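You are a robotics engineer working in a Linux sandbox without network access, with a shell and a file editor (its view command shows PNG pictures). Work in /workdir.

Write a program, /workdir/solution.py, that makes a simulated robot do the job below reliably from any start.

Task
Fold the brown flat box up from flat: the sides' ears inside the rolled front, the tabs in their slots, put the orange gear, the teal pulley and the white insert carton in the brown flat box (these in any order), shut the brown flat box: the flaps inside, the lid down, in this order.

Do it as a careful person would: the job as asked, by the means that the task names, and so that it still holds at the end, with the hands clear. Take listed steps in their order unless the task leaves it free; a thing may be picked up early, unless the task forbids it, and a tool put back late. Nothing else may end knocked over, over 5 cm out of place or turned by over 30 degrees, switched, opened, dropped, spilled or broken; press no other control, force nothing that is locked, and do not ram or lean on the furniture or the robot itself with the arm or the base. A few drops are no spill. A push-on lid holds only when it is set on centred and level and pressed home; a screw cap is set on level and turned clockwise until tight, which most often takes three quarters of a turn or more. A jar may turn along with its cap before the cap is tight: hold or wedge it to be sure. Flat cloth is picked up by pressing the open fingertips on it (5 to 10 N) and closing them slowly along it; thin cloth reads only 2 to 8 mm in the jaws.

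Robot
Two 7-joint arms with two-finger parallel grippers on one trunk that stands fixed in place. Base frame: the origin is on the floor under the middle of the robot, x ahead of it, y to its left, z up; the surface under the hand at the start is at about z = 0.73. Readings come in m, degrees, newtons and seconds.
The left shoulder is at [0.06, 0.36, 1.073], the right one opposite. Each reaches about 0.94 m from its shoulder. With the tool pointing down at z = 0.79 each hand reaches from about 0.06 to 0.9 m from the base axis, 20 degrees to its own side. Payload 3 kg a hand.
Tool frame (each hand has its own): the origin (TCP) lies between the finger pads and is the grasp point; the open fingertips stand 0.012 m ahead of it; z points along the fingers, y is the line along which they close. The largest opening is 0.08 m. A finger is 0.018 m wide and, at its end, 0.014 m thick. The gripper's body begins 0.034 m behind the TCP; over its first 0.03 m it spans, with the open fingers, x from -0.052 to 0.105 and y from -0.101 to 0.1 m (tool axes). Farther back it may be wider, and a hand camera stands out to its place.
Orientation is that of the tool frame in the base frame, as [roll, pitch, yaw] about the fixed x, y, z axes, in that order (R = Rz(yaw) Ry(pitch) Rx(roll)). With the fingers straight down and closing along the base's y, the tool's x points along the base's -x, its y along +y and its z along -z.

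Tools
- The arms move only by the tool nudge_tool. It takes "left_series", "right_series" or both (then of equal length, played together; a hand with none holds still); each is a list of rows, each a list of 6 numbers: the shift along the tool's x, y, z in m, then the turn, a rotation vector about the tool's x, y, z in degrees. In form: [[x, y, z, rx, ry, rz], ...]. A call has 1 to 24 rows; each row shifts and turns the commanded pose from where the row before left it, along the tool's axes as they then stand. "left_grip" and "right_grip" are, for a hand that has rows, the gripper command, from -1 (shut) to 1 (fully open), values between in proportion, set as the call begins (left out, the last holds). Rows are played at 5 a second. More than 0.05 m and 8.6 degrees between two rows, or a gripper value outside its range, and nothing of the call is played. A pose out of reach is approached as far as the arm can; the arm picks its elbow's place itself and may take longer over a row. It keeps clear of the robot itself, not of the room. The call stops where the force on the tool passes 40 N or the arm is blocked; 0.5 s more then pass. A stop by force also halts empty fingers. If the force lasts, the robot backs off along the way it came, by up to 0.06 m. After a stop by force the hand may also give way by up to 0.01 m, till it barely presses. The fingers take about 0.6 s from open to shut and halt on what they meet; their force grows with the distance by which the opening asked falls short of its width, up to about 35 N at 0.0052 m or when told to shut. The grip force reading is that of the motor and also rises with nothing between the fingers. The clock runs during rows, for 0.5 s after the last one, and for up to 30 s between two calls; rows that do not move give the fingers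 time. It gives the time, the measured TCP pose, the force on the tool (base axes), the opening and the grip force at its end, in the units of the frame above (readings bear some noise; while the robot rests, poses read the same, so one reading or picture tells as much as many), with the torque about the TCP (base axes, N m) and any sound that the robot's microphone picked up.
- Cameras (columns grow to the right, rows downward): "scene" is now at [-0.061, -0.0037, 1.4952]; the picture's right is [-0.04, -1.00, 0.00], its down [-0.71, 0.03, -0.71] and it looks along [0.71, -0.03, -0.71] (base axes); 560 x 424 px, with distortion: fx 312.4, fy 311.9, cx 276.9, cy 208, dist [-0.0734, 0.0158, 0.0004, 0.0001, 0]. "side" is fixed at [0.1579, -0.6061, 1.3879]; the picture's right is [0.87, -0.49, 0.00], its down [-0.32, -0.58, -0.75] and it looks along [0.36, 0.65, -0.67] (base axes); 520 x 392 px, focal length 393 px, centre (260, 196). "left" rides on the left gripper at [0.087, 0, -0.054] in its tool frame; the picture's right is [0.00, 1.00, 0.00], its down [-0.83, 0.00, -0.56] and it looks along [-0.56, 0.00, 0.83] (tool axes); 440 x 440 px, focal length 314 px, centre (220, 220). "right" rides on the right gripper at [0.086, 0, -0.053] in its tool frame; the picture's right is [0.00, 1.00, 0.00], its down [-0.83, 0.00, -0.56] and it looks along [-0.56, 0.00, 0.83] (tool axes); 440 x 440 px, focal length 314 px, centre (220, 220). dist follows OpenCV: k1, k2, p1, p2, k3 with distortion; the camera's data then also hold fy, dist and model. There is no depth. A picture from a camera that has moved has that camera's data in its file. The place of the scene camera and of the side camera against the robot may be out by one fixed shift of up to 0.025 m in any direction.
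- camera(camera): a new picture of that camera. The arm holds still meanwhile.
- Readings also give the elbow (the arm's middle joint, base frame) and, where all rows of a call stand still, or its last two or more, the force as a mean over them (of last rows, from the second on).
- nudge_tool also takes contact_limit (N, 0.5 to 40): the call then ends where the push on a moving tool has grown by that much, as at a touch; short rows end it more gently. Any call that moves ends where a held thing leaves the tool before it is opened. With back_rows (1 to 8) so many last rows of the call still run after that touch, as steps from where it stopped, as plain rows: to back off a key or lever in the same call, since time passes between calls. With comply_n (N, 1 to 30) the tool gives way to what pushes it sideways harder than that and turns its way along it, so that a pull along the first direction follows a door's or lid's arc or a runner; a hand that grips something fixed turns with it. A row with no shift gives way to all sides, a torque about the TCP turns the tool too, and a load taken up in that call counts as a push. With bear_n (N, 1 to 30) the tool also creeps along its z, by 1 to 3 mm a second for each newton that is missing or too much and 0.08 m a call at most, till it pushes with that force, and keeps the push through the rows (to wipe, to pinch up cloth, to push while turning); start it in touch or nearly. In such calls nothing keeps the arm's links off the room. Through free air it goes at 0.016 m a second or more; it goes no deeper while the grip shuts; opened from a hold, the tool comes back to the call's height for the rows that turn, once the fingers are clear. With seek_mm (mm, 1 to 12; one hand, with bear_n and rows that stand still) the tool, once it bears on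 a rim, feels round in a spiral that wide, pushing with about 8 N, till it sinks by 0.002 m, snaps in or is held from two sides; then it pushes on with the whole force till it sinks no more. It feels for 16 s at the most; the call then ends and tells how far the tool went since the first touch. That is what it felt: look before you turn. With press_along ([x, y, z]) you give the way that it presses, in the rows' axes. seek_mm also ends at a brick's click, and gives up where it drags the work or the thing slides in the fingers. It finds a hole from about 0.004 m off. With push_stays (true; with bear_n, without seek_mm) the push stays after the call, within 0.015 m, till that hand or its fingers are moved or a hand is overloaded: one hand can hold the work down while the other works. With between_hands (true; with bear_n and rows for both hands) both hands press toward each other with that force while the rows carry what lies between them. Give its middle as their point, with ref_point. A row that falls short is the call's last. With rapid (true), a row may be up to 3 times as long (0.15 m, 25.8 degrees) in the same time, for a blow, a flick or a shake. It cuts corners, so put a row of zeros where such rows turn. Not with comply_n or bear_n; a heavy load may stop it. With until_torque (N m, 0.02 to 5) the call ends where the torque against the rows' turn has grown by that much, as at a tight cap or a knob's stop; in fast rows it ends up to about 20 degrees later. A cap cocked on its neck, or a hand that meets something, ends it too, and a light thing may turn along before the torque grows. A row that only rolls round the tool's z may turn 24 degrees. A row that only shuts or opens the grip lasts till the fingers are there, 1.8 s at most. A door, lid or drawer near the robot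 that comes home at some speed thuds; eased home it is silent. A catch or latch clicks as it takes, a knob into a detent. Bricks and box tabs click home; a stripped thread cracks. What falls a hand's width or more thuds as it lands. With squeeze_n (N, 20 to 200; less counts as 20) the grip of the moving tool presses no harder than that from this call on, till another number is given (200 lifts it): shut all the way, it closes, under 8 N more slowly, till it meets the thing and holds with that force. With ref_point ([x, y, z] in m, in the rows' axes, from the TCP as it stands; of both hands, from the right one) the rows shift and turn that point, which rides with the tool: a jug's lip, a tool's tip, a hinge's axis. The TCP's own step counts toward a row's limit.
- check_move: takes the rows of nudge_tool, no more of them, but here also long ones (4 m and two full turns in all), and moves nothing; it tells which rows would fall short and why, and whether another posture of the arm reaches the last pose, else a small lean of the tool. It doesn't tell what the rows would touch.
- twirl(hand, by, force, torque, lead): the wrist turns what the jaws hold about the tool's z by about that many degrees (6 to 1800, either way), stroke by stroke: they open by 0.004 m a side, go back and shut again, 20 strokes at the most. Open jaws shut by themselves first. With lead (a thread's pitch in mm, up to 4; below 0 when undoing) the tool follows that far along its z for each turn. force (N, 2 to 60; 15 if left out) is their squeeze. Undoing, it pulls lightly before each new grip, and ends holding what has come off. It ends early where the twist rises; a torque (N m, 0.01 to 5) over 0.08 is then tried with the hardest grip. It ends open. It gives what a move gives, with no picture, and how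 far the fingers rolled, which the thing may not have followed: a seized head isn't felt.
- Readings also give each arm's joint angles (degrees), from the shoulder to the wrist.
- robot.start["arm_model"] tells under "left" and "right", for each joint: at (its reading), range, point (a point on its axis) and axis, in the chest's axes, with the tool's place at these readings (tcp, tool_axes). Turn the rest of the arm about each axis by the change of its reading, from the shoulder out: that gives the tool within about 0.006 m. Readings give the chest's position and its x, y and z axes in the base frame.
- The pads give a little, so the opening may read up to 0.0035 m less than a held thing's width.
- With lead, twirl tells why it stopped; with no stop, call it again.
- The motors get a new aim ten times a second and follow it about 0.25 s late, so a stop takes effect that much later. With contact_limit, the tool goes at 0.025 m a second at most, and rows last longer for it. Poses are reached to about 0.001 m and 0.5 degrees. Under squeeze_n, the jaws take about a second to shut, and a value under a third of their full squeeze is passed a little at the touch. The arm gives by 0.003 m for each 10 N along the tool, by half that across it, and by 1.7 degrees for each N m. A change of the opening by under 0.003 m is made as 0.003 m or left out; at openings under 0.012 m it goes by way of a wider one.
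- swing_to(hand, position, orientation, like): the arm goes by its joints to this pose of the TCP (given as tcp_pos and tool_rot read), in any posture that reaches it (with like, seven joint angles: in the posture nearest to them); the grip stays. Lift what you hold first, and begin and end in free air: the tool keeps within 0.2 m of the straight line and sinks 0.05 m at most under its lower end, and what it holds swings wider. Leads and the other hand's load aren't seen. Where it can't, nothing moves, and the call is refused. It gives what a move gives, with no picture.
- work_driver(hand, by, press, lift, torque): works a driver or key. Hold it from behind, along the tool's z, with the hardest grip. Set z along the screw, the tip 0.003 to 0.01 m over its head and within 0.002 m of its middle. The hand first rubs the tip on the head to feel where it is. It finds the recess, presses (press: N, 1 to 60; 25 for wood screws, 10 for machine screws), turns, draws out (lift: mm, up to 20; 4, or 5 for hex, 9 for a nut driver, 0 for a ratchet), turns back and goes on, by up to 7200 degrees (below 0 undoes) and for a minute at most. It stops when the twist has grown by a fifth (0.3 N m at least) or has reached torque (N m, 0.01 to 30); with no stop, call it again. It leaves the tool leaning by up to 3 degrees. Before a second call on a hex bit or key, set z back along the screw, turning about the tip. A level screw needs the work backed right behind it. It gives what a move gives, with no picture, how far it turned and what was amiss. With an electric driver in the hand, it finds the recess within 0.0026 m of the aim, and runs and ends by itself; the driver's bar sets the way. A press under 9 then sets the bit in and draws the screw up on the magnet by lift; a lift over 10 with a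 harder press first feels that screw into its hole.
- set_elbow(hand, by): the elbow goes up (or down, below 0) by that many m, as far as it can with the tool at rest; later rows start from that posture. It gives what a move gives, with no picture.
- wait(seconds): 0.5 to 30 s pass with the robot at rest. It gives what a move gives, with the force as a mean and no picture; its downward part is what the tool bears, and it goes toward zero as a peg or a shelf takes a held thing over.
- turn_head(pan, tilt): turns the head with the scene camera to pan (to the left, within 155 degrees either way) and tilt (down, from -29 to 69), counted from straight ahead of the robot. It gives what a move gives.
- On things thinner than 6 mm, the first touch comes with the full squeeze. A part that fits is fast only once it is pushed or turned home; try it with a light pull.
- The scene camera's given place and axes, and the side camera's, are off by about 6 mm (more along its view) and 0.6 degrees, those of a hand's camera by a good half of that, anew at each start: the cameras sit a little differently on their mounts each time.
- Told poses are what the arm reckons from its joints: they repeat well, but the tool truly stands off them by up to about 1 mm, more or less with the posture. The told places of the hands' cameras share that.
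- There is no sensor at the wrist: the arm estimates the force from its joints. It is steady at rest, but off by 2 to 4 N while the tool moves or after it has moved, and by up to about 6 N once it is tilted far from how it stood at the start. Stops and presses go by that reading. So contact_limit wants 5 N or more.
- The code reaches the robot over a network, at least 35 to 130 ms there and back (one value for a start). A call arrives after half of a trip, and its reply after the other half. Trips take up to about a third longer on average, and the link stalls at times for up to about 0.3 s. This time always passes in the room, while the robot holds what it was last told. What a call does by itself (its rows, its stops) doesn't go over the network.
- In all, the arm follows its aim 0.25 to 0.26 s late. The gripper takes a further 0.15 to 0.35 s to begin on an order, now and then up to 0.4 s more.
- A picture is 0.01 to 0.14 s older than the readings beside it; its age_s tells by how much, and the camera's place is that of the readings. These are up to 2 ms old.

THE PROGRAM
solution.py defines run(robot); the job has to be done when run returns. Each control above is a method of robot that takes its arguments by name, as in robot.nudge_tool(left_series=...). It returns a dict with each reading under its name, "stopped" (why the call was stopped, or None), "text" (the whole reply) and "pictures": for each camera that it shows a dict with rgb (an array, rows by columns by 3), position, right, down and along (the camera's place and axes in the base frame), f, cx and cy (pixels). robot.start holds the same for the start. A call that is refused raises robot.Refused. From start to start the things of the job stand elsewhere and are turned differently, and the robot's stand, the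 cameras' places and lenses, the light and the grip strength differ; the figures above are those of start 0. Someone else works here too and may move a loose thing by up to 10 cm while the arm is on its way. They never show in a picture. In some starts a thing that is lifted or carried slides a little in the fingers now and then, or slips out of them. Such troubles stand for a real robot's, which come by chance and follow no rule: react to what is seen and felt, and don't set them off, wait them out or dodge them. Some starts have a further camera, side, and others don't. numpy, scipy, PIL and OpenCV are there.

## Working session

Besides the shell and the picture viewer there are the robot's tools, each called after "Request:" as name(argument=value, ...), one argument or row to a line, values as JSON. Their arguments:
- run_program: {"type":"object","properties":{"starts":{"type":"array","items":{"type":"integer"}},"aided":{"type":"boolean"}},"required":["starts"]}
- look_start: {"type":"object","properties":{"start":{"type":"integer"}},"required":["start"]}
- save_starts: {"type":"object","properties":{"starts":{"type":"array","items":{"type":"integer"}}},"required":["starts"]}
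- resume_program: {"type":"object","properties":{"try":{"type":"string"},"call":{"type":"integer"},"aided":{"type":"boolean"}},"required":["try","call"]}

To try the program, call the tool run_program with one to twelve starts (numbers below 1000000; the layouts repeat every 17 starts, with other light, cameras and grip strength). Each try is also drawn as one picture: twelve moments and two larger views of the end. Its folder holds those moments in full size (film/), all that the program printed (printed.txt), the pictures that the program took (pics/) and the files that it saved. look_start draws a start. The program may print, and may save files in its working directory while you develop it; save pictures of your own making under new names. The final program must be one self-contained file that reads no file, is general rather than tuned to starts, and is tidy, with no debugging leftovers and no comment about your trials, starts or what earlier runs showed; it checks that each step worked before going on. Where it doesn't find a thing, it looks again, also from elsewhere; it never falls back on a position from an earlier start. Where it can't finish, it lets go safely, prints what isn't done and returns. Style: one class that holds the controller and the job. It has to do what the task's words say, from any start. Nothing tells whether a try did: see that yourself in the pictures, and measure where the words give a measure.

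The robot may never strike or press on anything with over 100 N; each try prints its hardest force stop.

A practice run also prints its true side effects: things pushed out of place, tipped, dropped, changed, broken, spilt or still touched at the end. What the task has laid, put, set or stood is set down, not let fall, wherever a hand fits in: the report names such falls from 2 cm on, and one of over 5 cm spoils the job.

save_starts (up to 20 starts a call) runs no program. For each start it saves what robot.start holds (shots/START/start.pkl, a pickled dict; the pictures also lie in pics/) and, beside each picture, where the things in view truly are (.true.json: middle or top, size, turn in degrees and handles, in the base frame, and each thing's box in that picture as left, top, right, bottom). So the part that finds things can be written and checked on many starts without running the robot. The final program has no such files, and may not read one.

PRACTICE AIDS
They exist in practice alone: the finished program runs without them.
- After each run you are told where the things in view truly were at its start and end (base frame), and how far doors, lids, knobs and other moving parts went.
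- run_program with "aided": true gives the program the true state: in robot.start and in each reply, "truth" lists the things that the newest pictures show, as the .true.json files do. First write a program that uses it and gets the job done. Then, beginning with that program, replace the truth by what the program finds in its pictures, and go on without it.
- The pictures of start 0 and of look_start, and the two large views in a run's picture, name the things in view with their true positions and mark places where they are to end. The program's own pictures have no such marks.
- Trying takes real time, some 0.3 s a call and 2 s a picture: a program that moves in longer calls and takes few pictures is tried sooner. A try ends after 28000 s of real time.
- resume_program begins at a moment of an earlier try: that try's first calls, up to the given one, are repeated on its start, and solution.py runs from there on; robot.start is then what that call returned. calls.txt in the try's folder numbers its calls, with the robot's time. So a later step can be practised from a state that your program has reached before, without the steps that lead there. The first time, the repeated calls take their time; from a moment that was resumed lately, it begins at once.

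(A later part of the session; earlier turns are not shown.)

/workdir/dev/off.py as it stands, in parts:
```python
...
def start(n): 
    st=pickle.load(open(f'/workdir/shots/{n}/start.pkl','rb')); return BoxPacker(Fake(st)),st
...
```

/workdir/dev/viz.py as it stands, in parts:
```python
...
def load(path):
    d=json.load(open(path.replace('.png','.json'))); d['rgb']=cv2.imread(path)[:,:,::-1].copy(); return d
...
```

```bash
cd /workdir && cat dev/dbg.py dev/build.py dev/last.sh
```

```text
# ---- debug wrapper (not part of the final program)
import pickle, traceback
np.set_printoptions(precision=1, suppress=True, linewidth=250)
LOG = open('log.txt', 'w', buffering=1)
def log(*a): print(*a, file=LOG)
print_ = print
NAMES = {'back wall':'back','lid':'lid','right back ear':'near back ear','left back ear':'far back ear','right front ear':'near front ear','left front ear':'far front ear','right side':'near side','left side':'far side',
         'right lid wing':'near wing','left lid wing':'far wing','lid flap':'flap','front wall':'front','wall top':'rim','inner wall':'inner wall'}
def short(n): return ''.join(w[0] for w in n.split()) if ' ' in n else n[:2].upper()
class Dbg(BoxPacker):
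    def __init__(s, robot):
        s.n = RESUME[1] if RESUME else 0; s.T = {}; s.peak = 0
        super().__init__(robot)
    def call(s, control, **kw):
        s.n += 1; super().call(control, **kw)
        if s.reply.get('heard'): log('   heard', s.n, s.reply['heard'])
        if s.reply['stopped'] and 'as was asked' not in s.reply['stopped']: log('   STOP', s.n, s.reply['stopped'][:110], s.tip(LEFT), s.force(LEFT), s.tip(RIGHT), s.force(RIGHT))
        for k in s.reply:
            if 'out of reach' in k: log('   SHORT', s.n, k[:5], s.reply[k])
    def picture(s, camera):
        s.n += 1; out = s.robot.camera(camera=camera)
        s.T = {t['name'].replace('brown flat box ', ''): t for t in out.get('truth', [])}
        pickle.dump((s.state(), s.reply_small()), open('see_%03d_%s.pkl' % (s.n, camera), 'wb'))
        return s.prepare(camera, out['pictures'][camera])
    def reply_small(s): return {k: v for k, v in s.reply.items() if k not in ('pictures', 'truth', 'text', 'arm_model')}
    def state(s): return {k: v for k, v in s.__dict__.items() if k not in ('robot', 'reply', 'T')}
    def truth(s, all=False):
        t = s.T.get('brown flat box'); out = ''
        if t: out = 'err %s ' % (s.box - [t['centre'][0] * 1000, t['centre'][1] * 1000, t['yaw'] % 360 - 180])
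        A = {NAMES[n]: t['now'] for n, t in s.T.items() if n in NAMES}
        return out + ' '.join('%s %.0f/%.0f' % (short(n), s.angle[n], a) for n, a in A.items() if abs(a - s.angle[n]) > (0.9 if all else 3.5) or n in s.new)
    new = ()
    def fit(s, views, cameras=()):
        q = super().fit(views, cameras); s.q = q; return q
    def look(s, hand, *a, **k):
        s.new = k.get('unsure', ())
        try: super().look(hand, *a, **k)
        finally: log('   look', s.n, hand[0], '%.2f' % s.q[0], s.box, s.truth())
    def st(s, *t):
        s.picture('scene'); s.new = (); log('   st', s.n, *t, s.tip(LEFT), s.force(LEFT), s.tip(RIGHT), s.force(RIGHT), s.truth())
    def best_place(s):
        t = super().best_place(); log('   plan', s.box, '->', t, 'edge', s.edge); return t
    def calibrate(s):
        ok = super().calibrate(); log('   cal', np.array(s.q) * 100, 'table %.1f' % s.table, s.truth()); return ok
    def press(s, hand, *a, **k):
        super().press(hand, *a, **k)
        if VERBOSE: log('   press', s.n, s.tip(hand), s.force(hand) - s.rest_force)
    def work(s):
        skip = 0
        if RESUME:
            aim = s.aim; s.__dict__.update(pickle.loads(bytes.fromhex(RESUME[2]))); skip = RESUME[0]
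        for k, (goal, step) in enumerate(s.steps()):
            if k < skip: continue
            if k >= STOP: break
            pickle.dump(s.state(), open('state_%02d.pkl' % k, 'wb'))
            log(k, goal, 'call', s.n, 't %.0f' % s.reply['time'])
            def wrapped():
                try: ok = step()
                except RuntimeError as e: log('   TROUBLE', s.n, str(e)[:80]); raise
                if not ok: log('   FAILED', s.n)
                return ok
            if not s.attempt(wrapped): log('GIVE UP'); break
        s.picture('scene'); s.new = PANELS; log('END', s.n, 't %.0f' % s.reply['time'], s.truth())
def run(robot):
    try: Dbg(robot).work()
    except Exception: log(traceback.format_exc()[-900:])
import sys,glob,pickle
# build.py [final] [stop=N] [resume=RUN:STEP] [v] [extra=file]
A=dict(a.split('=') if '=' in a else (a,1) for a in sys.argv[1:])
s=''.join(open(f).read() for f in sorted(glob.glob('/workdir/src/*.py')))
if 'final' not in A:
    R=None
    if 'resume' in A:
        r,k=A['resume'].split(':'); d=glob.glob(f'/workdir/runs/{r}*')[0]; raw=open(f'{d}/state_{int(k):02d}.pkl','rb').read(); n=pickle.loads(raw)['n']
        R=(int(k),n,raw.hex()); print('resume',d.split('/')[-1],'call',n)
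    s+=f"\nRESUME={R!r}\nSTOP={A.get('stop',99)}\nVERBOSE={'v' in A}\n"+open('/workdir/dev/dbg.py').read()
    if 'extra' in A: s+=open(A['extra']).read()
open('/workdir/solution.py','w').write(s); compile(s,'s','exec')
#!/bin/bash
d=$(ls -d /workdir/runs/* | tail -${1:-1}); for x in $d; do echo $x; cut -c1-220 $x/log.txt; done
```

```bash
cd /workdir && cat dev/wing1.py dev/flap1.py dev/shut1.py; ls dev runs | head -150
```

```text
class Job(Dev):
    def lift(b, h, hinge, out, length, yaw, tops=(32, 60), gap=80):
        out = np.array(out, float); hinge = np.array(hinge, float)
        R = ori(yaw, *(2.5 * 80 / gap * out)); off = gap / 2 * out
        def p(d, z): return b.P((*(hinge + out * d), z), R, off)
        def d(): return (b.at(h, off)[:2] - hinge) @ out
        b.over(h, (*(hinge + out * (length + 7)), 9), R, off, gap=gap)
        z0 = b.touch(h, hinge + out * (length + 7), R, off)
        o = L if h == R_ else R_
        for k, top in enumerate(tops):
            b.go(h, p(length - 2.5, z0), step=0.003)
            e = d() - length; f = b.F(h); hinge = hinge + out * e
            if k == 0: b.press(o, -7 * out)
            r = length - 5.5
            b.go(h, p(r, z0), step=0.001); f = b.F(h)
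            b.go(h, *[p(r * cos(a), z0 + r * sin(a)) for a in np.linspace(0, top, 25)[1:]]); log(' lift', top, '%.1f %.1f' % (z0, e), f, b.at(h, off), b.F(h), b.F(o), b.ang())
            b.go(h, p(length + 9, r * sin(top)), p(length + 9, z0 + 3), step=0.01, free=True); log(' released', b.ang())
    def fold(b, h, hinge, out, length, yaw, top, gap=80, lv=0):
        out = np.array(out, float); hinge = np.array(hinge, float)
        R = ori(yaw, 2.5 * out[0], 2.5 * out[1] + lv); off = gap / 2 * out
        def p(d, z): return b.P((*(hinge + out * d), z), R, off)
        b.go(h, p(length + 9, 5))
        def push(a):
            if a <= 90: return p(length * cos(a) + 1.5 * sin(a) - 1, max(4, 1.5 + length * sin(a) - 1.5 * cos(a) - 10))
            r = length - 9
            return p(r * cos(a) + 1.5 * sin(a) - 1, 1.5 + r * sin(a) - 1.5 * cos(a))
        b.go(h, *[push(a) for a in np.linspace(15, top, 20)]); log(' push', b.at(h, off), b.F(h), b.ang())
        b.wait(8)
        b.go(h, *[push(a) for a in np.linspace(top - 5, 70, 9)], free=True); b.up(h); log('fold done', b.ang('scene'))
    def main(b):
        b.up(L); b.up(R_); b.park(R_); b.frame()
        b.hold(L, (0, -155), ori(-90, 0, 25), gap=60)
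        for sg in (-1, 1):
            b.frame()
            b.lift(R_, (82 * sg, -215), (sg, 0), 40, 90)
            b.fold(R_, (82 * sg, -240), (sg, 0), 40, 90, 158, lv=-10)
        b.over(R_, (0, -330, 80), ori(0))
        b.hold(L, (0, -185), ori(-90, 0, 25), gap=60); b.frame()
        b.lift(R_, (0, -300.8), (0, -1), 42, 0, gap=60)
        b.fold(R_, (0, -300.8), (0, -1), 42, 0, 158, gap=60)
        log('end', b.ang('scene', 'left', 'right', 'side'))
class Job(Dev):
    def st(b, h, *t): log(*t, b.at(h), b.F(h), b.F(L), b.ang('scene').replace('FW=90 ','').replace('IW=97 ', '').replace('WT=82 ', ''), b.last.get('heard', ''))
    def flap(b, h=R_, top=100):
        R = ori(90, 0, -10); off = (0, 8.8); length = 42
        def p(d, z): return b.P((0, -300.8 - d, z), R, off)
        b.over(h, (0, -352, 8), R, off, gap=50)
        def push(a):
            if a <= 90: return p(length * cos(a) + 1.5 * sin(a) - 1, max(7, 1.5 + length * sin(a) - 1.5 * cos(a) - 10))
            r = length - 9
            return p(r * cos(a) + 1.5 * sin(a) - 1, 1.5 + r * sin(a) - 1.5 * cos(a))
        b.go(h, *[push(a) for a in np.linspace(15, top, 14)]); b.st(h, 'push')
        b.wait(8)
        b.go(h, *[push(a) for a in np.linspace(top - 5, 35, 7)], free=True); b.up(h); log('fold done', b.ang('scene'))
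    def raise_lid(b, h=R_, top=80):
        def p(T, r=20):
            f = 65 - 0.15 * T; bw = 0.7 * T
            return b.P((0, -86.5 - 51.3 * cos(bw) - 163 * cos(T) - r * cos(T + f), 1.5 + 51.3 * sin(bw) + 163 * sin(T) + r * sin(T + f)), ori(0, 0, T + f - 90))
        b.go(h, p(0, 80), gap=30); b.go(h, p(0))
        b.jaws(h, 0, squeeze_n=20); b.st(h, 'grip', b.last[h + '_grip_width'])
        b.go(h, *[p(a) for a in np.linspace(0, top, 20)[1:]]); b.st(h, 'raise')
        b.wait(6)
        b.go(h, *[p(a) for a in np.linspace(top, 40, 8)[1:]]); b.st(h, 'back')
        b.jaws(h, 30); b.go(h, p(40, 70)); b.st(h, 'raised')
    def main(b):
        b.up(R_); b.frame()
        b.flap()
        b.over(R_, (0, -330, 80), ori(0))
        b.frame()
        R = ori(-90, 0, 40)
        b.over(L, (0, 80, 68), R, gap=60, z=120); b.f0 = b.F(L)
        b.go(L, b.P((0, 84, 51), R, (0, 8.8)), step=0.003); b.press(L, (0, 0), 18); b.st(L, 'hold')
        b.raise_lid()
        log('RESUME', b.n)
        b.shut()
    def shut(b, h=R_):
        def p(T, s=None):
            bw = min(90, 0.73 * T)
            if s is None: s = np.interp(T, (30, 110, 125, 142), (145, 138, 120, 77))
            lean = np.interp(T, (156, 186), (-38, -8))
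            n = 1.5 + 14.2 * max(0, sin(180 - T + lean))
            v = -86.5 - 51.3 * cos(bw) - s * cos(T) - n * sin(T); z = 1.5 + 51.3 * sin(bw) + s * sin(T) - n * cos(T)
            return b.P((0, v, z), ori(0, 0, lean), (0, 40))
        def q(v, z): return b.P((0, v, z), ori(-90, 0, 40), (0, -8.8))
        def f(psi, phi, r=31): return q(-86.5 + 163 * cos(psi) + r * cos(psi - phi) - 1.5 * sin(psi - phi), 52.8 + 163 * sin(psi) + r * sin(psi - phi) + 1.5 * cos(psi - phi))
        b.go(h, b.P((0, -380, 170), ori(0, 0, -38), (0, 40)), b.P((0, -330, 100), ori(0, 0, -38), (0, 40)), p(30), gap=80); b.st(h, 'start')
        b.go(h, *[p(t) for t in np.linspace(30, 122, 20)[1:]]); b.st(h, 122)
        b.go(L, q(76, 75), q(135, 100), free=True)
        b.go(h, *[p(t) for t in np.linspace(122, 156, 14)[1:]]); b.st(h, 156)
        b.go(L, q(125, 135), f(24, 35))
        b.go(L, *[f(24, a) for a in (45, 55, 65, 75)], step=0.004); b.st(h, 'flap 75')
        b.go(L, *[f(24, a) for a in (85, 95, 104)], step=0.004); b.st(h, 'flap 104')
        for psi in (20, 17, 14, 11):
            r = min(31, (52.8 + 163 * sin(psi) - 68))
            b.both(f(psi, 104, r), p(180 - psi)); b.st(h, psi)
        b.go(L, q(90, 72), q(140, 120), free=True); b.st(h, 'left off')
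        for T in (174, 180, 184):
            b.go(h, p(T), step=0.002); b.st(h, T)
        b.wait(8); b.st(h, 'held')
        b.up(h, 130); b.wait(3); b.st(h, 'free'); b.wait(30)
        log('end', b.ang('scene', 'left', 'right', 'side'))
    def both(b, l, r, n=4):
        kw = {}
        for h, pose in ((L, l), (R_, r)):
            p, R = b.cmd[h]; v = Rot.from_matrix(R.T @ pose[1]).as_rotvec()
            kw[h + '_series'] = b.rows(b.cmd[h], [(p + (pose[0] - p) * k / n, R @ Rot.from_rotvec(v * k / n).as_matrix()) for k in range(1, n + 1)]); b.cmd[h] = pose
        b.call('nudge_tool', **kw)
        if b.last['stopped']: log('STOP', b.last['stopped'][:150]); raise Abort()
class Job(Dev):
    def st(b, h, *t): log(*t, b.at(h, (0, 40)), b.F(h), b.at(L, (0, -8.8)), b.F(L), b.ang('scene').replace('fbe=90 ', '').replace('nbe=90 ', '').replace('FW=90 ','').replace('IW=97 ', '').replace('WT=82 ', ''), b.last.get('heard', ''))
    def flap(b, h=R_, top=100):
        R = ori(90, 0, -10); off = (0, 8.8); length = 42
        def p(d, z): return b.P((0, -300.8 - d, z), R, off)
        b.over(h, (0, -352, 8), R, off, gap=50)
        def push(a):
            if a <= 90: return p(length * cos(a) + 1.5 * sin(a) - 1, max(7, 1.5 + length * sin(a) - 1.5 * cos(a) - 10))
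            r = length - 9
            return p(r * cos(a) + 1.5 * sin(a) - 1, 1.5 + r * sin(a) - 1.5 * cos(a))
        b.go(h, *[push(a) for a in np.linspace(15, top, 14)]); b.st(h, 'push')
        b.wait(8)
        b.go(h, *[push(a) for a in np.linspace(top - 5, 35, 7)], free=True); b.up(h); log('fold done', b.ang('scene'))
    def raise_lid(b, h=R_, top=80):
        def p(T, r=20):
            f = 65 - 0.15 * T; bw = 0.7 * T
            return b.P((0, -86.5 - 51.3 * cos(bw) - 163 * cos(T) - r * cos(T + f), 1.5 + 51.3 * sin(bw) + 163 * sin(T) + r * sin(T + f)), ori(0, 0, T + f - 90))
        b.go(h, p(0, 80), gap=30); b.go(h, p(0))
        b.jaws(h, 0, squeeze_n=20); b.st(h, 'grip', b.last[h + '_grip_width'])
        b.go(h, *[p(a) for a in np.linspace(0, top, 20)[1:]]); b.st(h, 'raise')
        b.wait(6)
        b.go(h, *[p(a) for a in np.linspace(top, 40, 8)[1:]]); b.st(h, 'back')
        b.jaws(h, 30); b.go(h, p(40, 70)); b.st(h, 'raised')
    def main(b): b.shut()
    def shut(b, h=R_):
        def p(T, s=None):
            bw = min(90, 0.73 * T)
            if s is None: s = np.interp(T, (30, 110, 125, 142), (145, 138, 120, 77))
            lean = np.interp(T, (156, 186), (-38, -8))
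            n = 1.5 + 14.2 * max(0, sin(180 - T + lean))
            v = -86.5 - 51.3 * cos(bw) - s * cos(T) - n * sin(T); z = 1.5 + 51.3 * sin(bw) + s * sin(T) - n * cos(T)
            return b.P((0, v, z), ori(0, 0, lean), (0, 40))
        def q(v, z): return b.P((0, v, z), ori(-90, 0, 40), (0, -8.8))
        def f(psi, phi, r=25): return q(-86.5 + 163 * cos(psi) + r * cos(psi - phi) - 1.5 * sin(psi - phi), 52.8 + 163 * sin(psi) + r * sin(psi - phi) + 1.5 * cos(psi - phi))
        def sweep(T, s=None, roll=0):
            bw = min(90, 0.75 * T)
            if s is None: s = np.interp(T, (15, 35, 110, 136), (156, 143, 138, 100))
            lean = np.interp(T, (15, 30, 70), (-45, -56, -40))
            n = 1.5 + 8.8 * abs(sin(180 - T + lean))
            v = -86.5 - 51.3 * cos(bw) - s * cos(T) - n * sin(T); z = 1.5 + 51.3 * sin(bw) + s * sin(T) - n * cos(T)
            return b.P((0, v, z), ori(90 - roll, 0, lean))
        RL = ori(-90, 0, 55)
        def pin(v, z): return b.P((0, v, z), RL, (0, 8.8))
        b.go(L, b.P((0, 84, 70), ori(-90, 0, 40), (0, 8.8)), step=0.004, free=True); b.go(L, pin(83, 62), free=True); b.f0 = b.F(L)
        b.go(L, pin(83, 51), step=0.003); b.press(L, (0, 0), 14); log('pin', b.at(L, (0, 8.8)), b.F(L), b.ang())
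        b.go(h, b.P((0, -370, 200), ori(45, 0, -10)), b.P((0, -370, 110), ori(90, 0, -45)), b.P((0, -345, 50), ori(90, 0, -45)), sweep(15), gap=0); b.st(h, 'start')
        b.go(h, *[sweep(t) for t in np.linspace(15, 132, 24)[1:]]); b.st(h, 132)
        b.go(h, sweep(138, 70), sweep(138, 70, 90), step=0.01); b.st(h, 'rolled')
        b.go(h, p(140, 80), gap=80, step=0.008); b.st(h, 140)
        b.go(h, *[p(t) for t in np.linspace(142, 148, 4)]); b.st(h, 148)
        b.both(pin(83, 60), p(150), 3); b.both(pin(140, 78), p(156), 4); b.st(h, 'released')
        b.go(L, q(135, 135), f(24, 35)); b.st(h, 'ready')
        b.go(L, *[f(24, a) for a in (45, 55, 65, 75)], step=0.004); b.st(h, 'flap 75')
        b.go(L, *[f(24, a) for a in (85, 95, 104)], step=0.004); b.st(h, 'flap 104')
        for psi in (20, 17, 14, 11):
            r = min(25, (52.8 + 163 * sin(psi) - 68))
            b.both(f(psi, 104, r), p(180 - psi)); b.st(h, psi)
        b.go(L, q(90, 72), q(140, 120), free=True); b.st(h, 'left off')
        for T in (174, 180, 184):
            b.go(h, p(T), step=0.002); b.st(h, T)
        b.wait(8); b.st(h, 'held')
        b.up(h, 130); b.wait(3); b.st(h, 'free'); b.wait(30)
        log('end', b.ang('scene', 'left', 'right', 'side'))
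    def both(b, l, r, n=4):
        kw = {}
        for h, pose in ((L, l), (R_, r)):
            p, R = b.cmd[h]; v = Rot.from_matrix(R.T @ pose[1]).as_rotvec()
            kw[h + '_series'] = b.rows(b.cmd[h], [(p + (pose[0] - p) * k / n, R @ Rot.from_rotvec(v * k / n).as_matrix()) for k in range(1, n + 1)]); b.cmd[h] = pose
        b.call('nudge_tool', **kw)
        if b.last['stopped']: log('STOP', b.last['stopped'][:150]); raise Abort()
dev:
b2.py
ba.pkl
ba.py
base.py
build.py
c1.py
cardv.py
dbg.py
exp1.py
exp2.py
exp3.py
exp4.py
exp5.py
exp6.py
exp7.py
feas.py
flap1.py
geo.py
last.sh
mont.py
mos.py
o1.py
o2.py
o3.py
o4.py
o5.py
o6.py
off.py
roll1.py
s1.py
shut1.py
t1.py
t2.py
t3.py
t4.py
t5.py
t6.py
t7.py
viz.py
wing1.py

runs:
002_start11
003_start1
004_start11
005_start11
006_start11
007_start11
008_start11
009_start3
010_start3
011_start3
012_start3
013_start3
014_start3
015_start3
016_start3
017_start3
018_start3
019_start11
020_start11
021_start11
022_start11
023_start11
024_start11
025_start11
026_start11
027_start11
028_start11
029_start11
030_start11
031_start11
032_start11
033_start11
034_start11
035_start11
036_start11
037_start11
038_start11
039_start11
040_start11
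041_start11
042_start11
043_start11
044_start11
045_start11
047_start14
047_start3
```

```bash
cd /workdir && dev/last.sh 2; ls runs/047_start14; tail -20 runs/047_start14/calls.txt | cut -c1-200; cat dev/off.py dev/geo.py | head -120; nproc
```

```text
/workdir/runs/047_start14
0 the cameras calibrated call 0 t 0
   cal [ 94.4  99.4 100.   96.7  98.3  99.6  95.5] table 730.1 err [-0.3  0.2 -0.2] 
1 the three things found call 22 t 43
2 the blank brought within reach call 24 t 50
   plan [ 631.7 -193.8   37.8] -> [ 570. -205.    0.] edge 400
   press 31 [22.8 20.9  5.4] [-1.   1.2 24.9]
   look 33 r 0.97 [ 631.3 -194.4   37.8] err [-0.7  0.6 -0.2] 
   press 40 [23.5 21.1  5.5] [ 5.8 -1.3 25.6]
   look 50 r 0.96 [ 631.8 -192.5   38.8] err [-1.2  0.5 -0.2] ns 26/25
   look 65 r 0.99 [ 582.5 -206.2   -0.6] err [-0.5  0.8  0.4] ns 50/51
3 the near side raised call 66 t 123
4 the far side raised call 66 t 123
   press 73 [-0.2 21.9  5.5] [-2.5  0.7 26.5]
   look 75 r 1.00 [ 582.7 -205.5   -0.6] err [-0.3  1.5  0.4] 
   STOP 77 stopped in row 2 (right hand): the arm was blocked; the commanded pose is now the measured one [ 0.6 22.5  6. ] [-1.7  0.7  0.9] [103.2 -38.8  16.8] [1.3 0.2 1.3]
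   TROUBLE 77 stopped in row 2 (right hand): the arm was blocked; the commanded pose is now th
   SHORT 78 left  row 1 (row 1: the arm would meet the other arm; short by 0.037 m and 0.0 degrees)
   SHORT 79 left  row 1 (row 1: the arm would meet the other arm; short by 0.038 m and 0.0 degrees)
GIVE UP
END 80 t 140 err [-0.3  1.5  0.4] fs 0/0 fbe 0/0 FR 0/0 ns 51/51 RI 0/-0 BA 0/-0 nfe 0/0 ffe 0/0 iw 0/-0 nbe 0/0 fw 0/0
/workdir/runs/047_start3
0 the cameras calibrated call 0 t 0
   cal [97.6 98.  95.1 96.2 96.1 98.5 99.4] table 730.0 err [ 0.7 -0.4 -0.6] 
1 the three things found call 21 t 41
2 the blank brought within reach call 25 t 49
   plan [608.7 -79.4 -37.6] -> [ 615. -100.    0.] edge 444
   press 31 [ 22.4 -22.    6.4] [-0.5 -0.1 25.7]
   SHORT 32 left  row 16 (row 16: the arm would meet the other arm; short by 0.012 m and 6.0 degrees)
   look 32 l 0.98 [608.7 -79.4 -37.6] err [ 0.7 -0.4 -0.6] 
   TROUBLE 32 left hand out of reach, approached as far as the arm can
   SHORT 33 right row 3 (row 3: the arm would meet the other arm; short by 0.018 m and 0.0 degrees)
   SHORT 34 right row 1 (row 1: the arm would meet the other arm; short by 0.03 m and 0.0 degrees)
GIVE UP
END 35 t 66 err [ 2.7  0.6 -0.6] BA 0/0 fs 0/0 fbe 0/0 ns 0/0 FR 0/0 nbe 0/0 RI 0/-0 ffe 0/0 iw 0/-0 nfe 0/0 LI 0/-0
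calls.txt
film
film.png
log.txt
pics
printed.txt
see_003_scene.pkl
see_004_scene.pkl
see_011_right.pkl
see_013_right.pkl
see_015_right.pkl
see_018_left.pkl
see_020_left.pkl
see_022_left.pkl
see_024_left.pkl
see_033_right.pkl
see_050_right.pkl
see_065_right.pkl
see_075_right.pkl
see_080_scene.pkl
solution.py
state_00.pkl
state_01.pkl
state_02.pkl
state_03.pkl
state_04.pkl
61 114.3 s nudge_tool
62 117.2 s nudge_tool
63 118.2 s nudge_tool
64 119.7 s nudge_tool
65 119.8 s camera
66 123.2 s nudge_tool
67 127.0 s nudge_tool
68 128.0 s nudge_tool
69 129.1 s nudge_tool
70 130.3 s nudge_tool
71 131.2 s nudge_tool
72 132.0 s nudge_tool
73 132.7 s nudge_tool
74 134.9 s nudge_tool
75 135.0 s camera
76 137.3 s nudge_tool
77 138.9 s nudge_tool
78 139.7 s nudge_tool
79 140.5 s nudge_tool
80 140.5 s camera
import sys,pickle,time,json,glob; sys.path.insert(0,'/workdir/dev')
import numpy as np, cv2
np.set_printoptions(precision=1,suppress=True,linewidth=200)
src=''.join(open(f).read() for f in sorted(glob.glob('/workdir/src/*.py')))
exec(src)
class Fake:
    def __init__(s,st): s.start=st
def start(n): 
    st=pickle.load(open(f'/workdir/shots/{n}/start.pkl','rb')); return BoxPacker(Fake(st)),st
def truth(n):
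    T={}
    for f in glob.glob(f'/workdir/shots/{n}/pics/*.true.json'):
        for x in json.load(open(f))['things']: T[x['name']]=x
    return T
def tbox(T):
    b=T['brown flat box']; return np.r_[np.array(b['centre'][:2])*1000,b['yaw']%360-180]
def show(b,v,z=1):
    im=cv2.resize(np.ascontiguousarray(v['rgb'][:,:,::-1]),None,fx=z,fy=z); im[cv2.resize(v['clear'],None,fx=z,fy=z)==0]//=2
    a,bb,sh,n,e,f=b.find_edges(v,3); C=np.concatenate([s[1] for s in b.shapes()]); p=b.project(v,C[a]+sh[:,None]*(C[bb]-C[a]))
    for q,ee,ff in zip(p,e,f): cv2.circle(im,tuple(np.round((q+.5)*z-.5).astype(int).tolist()),1,(0,255,0) if ff and np.linalg.norm(q-ee)<1.6 else (0,0,255),-1)
    return im
def grid(ims,n,out='/workdir/v/m.png'):
    H=max(i.shape[0] for i in ims); W=max(i.shape[1] for i in ims)
    ims=[cv2.copyMakeBorder(i,0,H-i.shape[0],0,W-i.shape[1],0) for i in ims]
    while len(ims)%n: ims.append(ims[0]*0)
    cv2.imwrite(out,np.vstack([np.hstack(ims[i:i+n]) for i in range(0,len(ims),n)]))
import json,numpy as np,collections
acc=collections.defaultdict(list)
for s in range(17):
    T={}
    for c in ['scene','left','right','side']:
        d=json.load(open(f'shots/{s}/pics/000_{c}.true.json'))
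        for x in d['things']: T[x['name'].replace('brown flat box ','')]=x
    c=np.array(T['brown flat box']['centre'])
    far=T.get('lid',T.get('back wall'))
    d=c-np.array(far['centre'])
    if 'inner wall' in T: d=np.array(T['inner wall']['centre'])-np.array(far['centre'])
    v=d/np.linalg.norm(d); u=np.array([v[1],-v[0],0]); R=np.array([u,v,[0,0,1]])
    for n,x in T.items():
        if 'pivot' in x:
            acc[n].append(np.r_[R@(np.array(x['centre'])-c),R@(np.array(x['pivot'])-c),R@np.array(x['axis'])/1000, R@(np.array(x.get('handles',[c])[0])-c)])
    acc['inside'].append(np.r_[R@(np.array(T['inside']['top'])-c),np.zeros(9)])
np.set_printoptions(precision=1,suppress=True,linewidth=200)
for n,a in acc.items(): print('%-16s'%n,len(a),np.mean(a,0)*1000)
2
```

```bash
cd /workdir && ls runs/047_start14/film runs/047_start14/pics; python3 -c "
import pickle
st=pickle.load(open('shots/0/start.pkl','rb'))
import pprint; pprint.pprint(st['arm_model'],width=200)
"; cat dev/feas.py | head -60
```

```text
runs/047_start14/film:
00_0s.png
01_5s.png
02_16s.png
03_36s.png
04_49s.png
05_62s.png
06_76s.png
07_87s.png
08_98s.png
09_117s.png
10_135s.png
11_141s.png

runs/047_start14/pics:
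000_left.json
000_left.png
000_right.json
000_right.png
000_scene.json
000_scene.png
000_side.json
000_side.png
003_scene.json
003_scene.png
004_scene.json
004_scene.png
014_right.json
014_right.png
016_right.json
016_right.png
019_right.json
019_right.png
023_left.json
023_left.png
025_left.json
025_left.png
028_left.json
028_left.png
031_left.json
031_left.png
042_right.json
042_right.png
064_right.json
064_right.png
083_right.json
083_right.png
095_right.json
095_right.png
100_scene.json
100_scene.png
{'left': {'at': [6.96, -20.04, 3.65, 150.09, 1.65, 49.9, 9.38],
          'axis': [[0.0, 0.0, -1.0], [0.1212, 0.9926, 0.0], [0.3402, -0.0415, -0.9394], [0.1804, 0.9834, 0.0218], [-0.755, 0.1242, 0.6438], [0.1622, 0.9868, -0.0002], [-0.0004, 0.0002, 1.0]],
          'point': [[0.06, 0.36, 0.0], [0.06, 0.36, 0.0], [-0.0475, 0.3731, 0.2969], [0.0286, 0.3585, 0.3251], [0.3706, 0.2999, 0.1409], [0.3706, 0.2999, 0.1409], [0.4575, 0.2856, 0.034]],
          'range': [[-164.0, 164.0], [-99.0, 99.0], [-164.0, 164.0], [6.0, 174.0], [-164.0, 164.0], [-33.0, 179.0], [-209.0, 119.0]],
          'slides': [False, False, False, False, False, False, False],
          'tcp': [0.4575, 0.2856, -0.066],
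          'tool_axes': [[-1.0, -0.0008, -0.0004], [-0.0008, 1.0, -0.0002], [0.0004, -0.0002, -1.0]]},
 'right': {'at': [12.59, 4.03, 5.2, 116.78, -0.43, 59.17, 17.96],
           'axis': [[0.0, 0.0, 1.0], [-0.218, 0.976, 0.0], [0.0685, 0.0153, 0.9975], [-0.3052, 0.9523, 0.0064], [0.8171, 0.2653, -0.5118], [-0.3089, 0.9511, -0.0001], [0.0008, 0.0002, -1.0]],
           'point': [[0.06, -0.36, 0.0], [0.06, -0.36, 0.0], [0.0817, -0.3552, 0.3152], [0.16, -0.33, 0.3094], [0.5141, -0.2157, 0.1838], [0.5141, -0.2157, 0.1838], [0.5979, -0.1885, 0.0768]],
           'range': [[-164.0, 164.0], [-99.0, 99.0], [-164.0, 164.0], [6.0, 174.0], [-164.0, 164.0], [-33.0, 179.0], [-209.0, 119.0]],
           'slides': [False, False, False, False, False, False, False],
           'tcp': [0.598, -0.1885, -0.0232],
           'tool_axes': [[-1.0, -0.0006, -0.0008], [-0.0006, 1.0, 0.0002], [0.0008, 0.0002, -1.0]]}}
import sys,pickle; sys.path.insert(0,'dev')
from viz import *
np.set_printoptions(precision=0,suppress=True,linewidth=200)
def lay(s):
    T={}
    for c in ('scene','left','right','side'):
        for x in json.load(open(f'shots/{s}/pics/000_{c}.true.json'))['things']: T[x['name']]=x
    b=T['brown flat box']
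    return np.r_[np.array(b['centre'][:2])*1000,b['yaw']%360-180],np.array([T[n]['centre'][:2] for n in ('orange gear','teal pulley','white insert carton')])*1000
def edge(s):
    c=load(f'shots/{s}/pics/000_scene.png'); X,Y=np.meshgrid(np.arange(0.3,0.6,0.002),np.arange(-0.45,0.1,0.005),indexing='ij')
    m=project(c,np.stack([X,Y,0*X+0.73],-1)).astype(np.float32)-0.5; im=cv2.remap(c['rgb'],m[...,0],m[...,1],1).astype(float)
    g=np.log((im[...,0]+5)/(im[...,2]+5)); d=np.median(g[:-4]-g[4:],1); return 300+2*(d.argmax()+2)
G=np.stack(np.meshgrid(np.arange(500,740,5.),np.arange(-320,60,5.),np.arange(-20,31,2.5),indexing='ij'),-1).reshape(-1,3)
def w(G,u,v):
    c,s=np.cos(np.radians(G[:,2])),np.sin(np.radians(G[:,2])); return np.stack([G[:,0]+c*u-s*v,G[:,1]+s*u+c*v],-1)
def slack(G,sg,u,v,z,lean):
    up=np.c_[(w(G,0,1)-G[:,:2])*np.sin(np.radians(lean)),np.full(len(G),np.cos(np.radians(lean)))]
    d=np.array([60,360*sg,1073])-np.c_[w(G,u,v),np.full(len(G),730+z)]-219.4*up
    a=(d*up).sum(1); return 719-np.hypot(a,np.sqrt((d*d).sum(1)-a*a)-88)
def clear(G,items,rects):
    out=np.full(len(G),1e3)
    c,s=np.cos(np.radians(G[:,2])),np.sin(np.radians(G[:,2]))
    for p,r in zip(items,(24,21,31)):
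        d=p-G[:,:2]; u=abs(c*d[:,0]+s*d[:,1]); v=-s*d[:,0]+c*d[:,1]
        for hu,v0,v1 in rects: out=np.minimum(out,np.hypot((u-hu).clip(0),np.maximum(v0-v,v-v1).clip(0))-r)
    return out
ST={'sides':([(1,0,20,8,25),(1,0,172,5,15),(1,87,123,30,0),(1,66,49,30,0),(-1,106,20,0,0),(-1,106,-38,0,0)],[(138,-143,143),(84,0,197)],137),
'front':([(1,0,82,0,0),(1,0,60,40,0)],[(88,-143,143),(84,0,197),(12,0,235)],88),
'close':([(1,33,-25,10,0),(1,0,-185,8,25),(-1,95,-240,0,-10),(-1,95,-215,0,0)],[(90,-343,90),(30,0,120)],125)}
if __name__=='__main__':
  for s in range(17):
    b,it=lay(s); e=edge(s); print(s,b,'edge',e,'safe',int(min(it[:,0].min()-24,b[0]-137)),end=' ')
    for n,(need,rects,hu) in ST.items():
        r=np.min([slack(G,*q) for q in need],0); c=clear(G,it,rects); t=w(G,-hu,0 if n!='close' else -215)[:,0]-e; t2=np.minimum(w(G,-86,86)[:,0],w(G,-86,-86)[:,0])-e
        sc=np.min([r.clip(None,30),c+5,t+10,t2],0)-abs(G[:,2])*0.3; k=sc.argmax(); print('|',n,G[k],np.array([r[k],c[k],t[k]]),end=' ')
    print()
```

View /workdir/runs/047_start14/film.png

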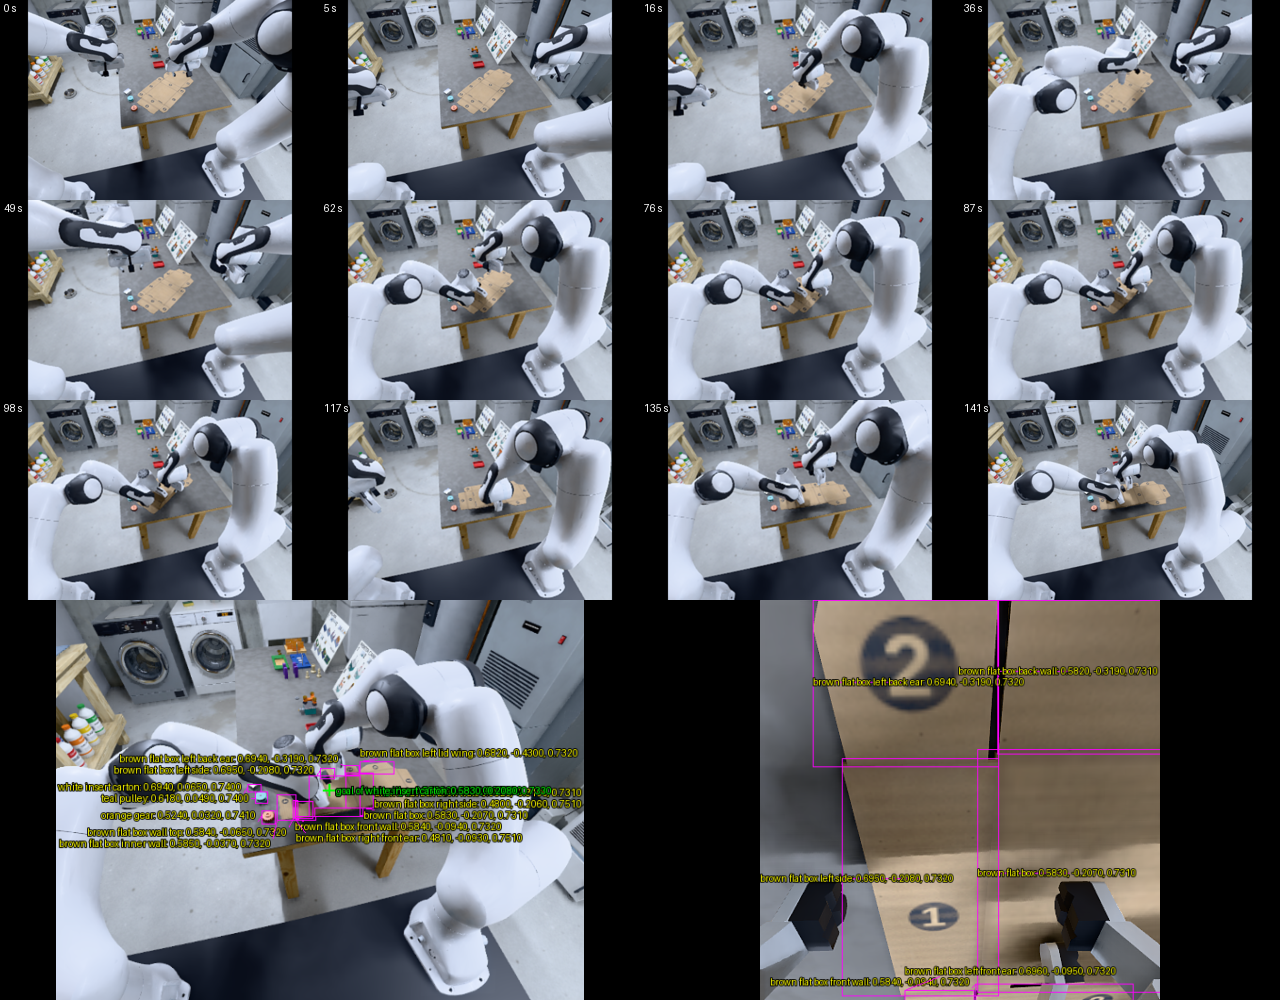

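```bash
cd /workdir && python3 -c "
import cv2,numpy as np
a=cv2.imread('runs/047_start14/film/11_141s.png'); print(a.shape)
b=cv2.imread('runs/047_start14/pics/100_scene.png'); print(b.shape)
cv2.imwrite('v/m.png',cv2.resize(b[40:280,120:440],None,fx=3,fy=3,interpolation=cv2.INTER_CUBIC))
import pickle
for f in ['see_075_right','see_080_scene','see_033_right','see_050_right']:
    s,r=pickle.load(open('runs/047_start14/%s.pkl'%f,'rb')); print(f,{k:v for k,v in r.items() if 'joint' in k or 'elbow' in k or 'tcp' in k or 'rot' in k})
"
```

```text
(400, 640, 3)
(424, 560, 3)
see_075_right {'left_tcp_pos': [0.5827, -0.1789, 0.7468], 'left_tool_rot': [179.9, 25.7, 89.2], 'left_joint angles': [14.6, 66.0, 34.8, 84.9, -22.6, 22.6, -43.8], 'left_elbow': [0.3538, 0.235, 1.1391], 'right_tcp_pos': [0.5813, -0.2783, 0.9032], 'right_tool_rot': [-180.0, 0.0, -90.4], 'right_joint angles': [31.2, 12.3, -22.1, 131.5, 7.6, 37.4, -86.0], 'right_elbow': [0.1971, -0.3128, 1.3661], "right joints allow a turn about the tool's z of": [240.0, -130.0]}
see_080_scene {'left_tcp_pos': [0.5835, -0.1783, 0.7472], 'left_tool_rot': [-179.9, 25.7, 89.3], 'left_joint angles': [14.5, 65.9, 34.8, 84.9, -22.5, 22.7, -43.8], 'left_elbow': [0.3542, 0.2349, 1.14], 'right_tcp_pos': [0.6867, -0.2451, 0.7601], 'right_tool_rot': [177.0, -0.2, -90.7], 'right_joint angles': [14.1, 43.7, -3.9, 102.5, 5.3, 36.9, -82.4], 'right_elbow': [0.331, -0.2979, 1.244], "left joints allow a turn about the tool's z of": [180.0, -200.0]}
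see_033_right {'left_tcp_pos': [0.6336, -0.159, 0.7467], 'left_tool_rot': [180.0, 25.9, 127.6], 'left_joint angles': [22.2, 63.9, 21.4, 81.9, -37.7, 14.3, 10.5], 'left_elbow': [0.3419, 0.2119, 1.143], 'right_tcp_pos': [0.6754, -0.253, 0.9028], 'right_tool_rot': [-179.9, -0.2, -52.2], 'right_joint angles': [13.0, 25.0, -3.3, 110.5, 1.8, 44.5, -119.1], 'right_elbow': [0.2639, -0.3179, 1.325], "right joints allow a turn about the tool's z of": [270.0, -120.0]}
see_050_right {'left_tcp_pos': [0.6335, -0.1576, 0.7465], 'left_tool_rot': [-180.0, 25.9, 128.2], 'left_joint angles': [22.6, 63.5, 20.7, 82.3, -37.6, 14.0, 11.4], 'left_elbow': [0.3422, 0.2108, 1.145], 'right_tcp_pos': [0.6767, -0.2546, 0.9027], 'right_tool_rot': [179.9, 0.0, -52.1], 'right_joint angles': [14.7, 25.3, -5.3, 110.0, 3.2, 44.9, -120.3], 'right_elbow': [0.264, -0.3139, 1.324], "right joints allow a turn about the tool's z of": [270.0, -120.0]}
```

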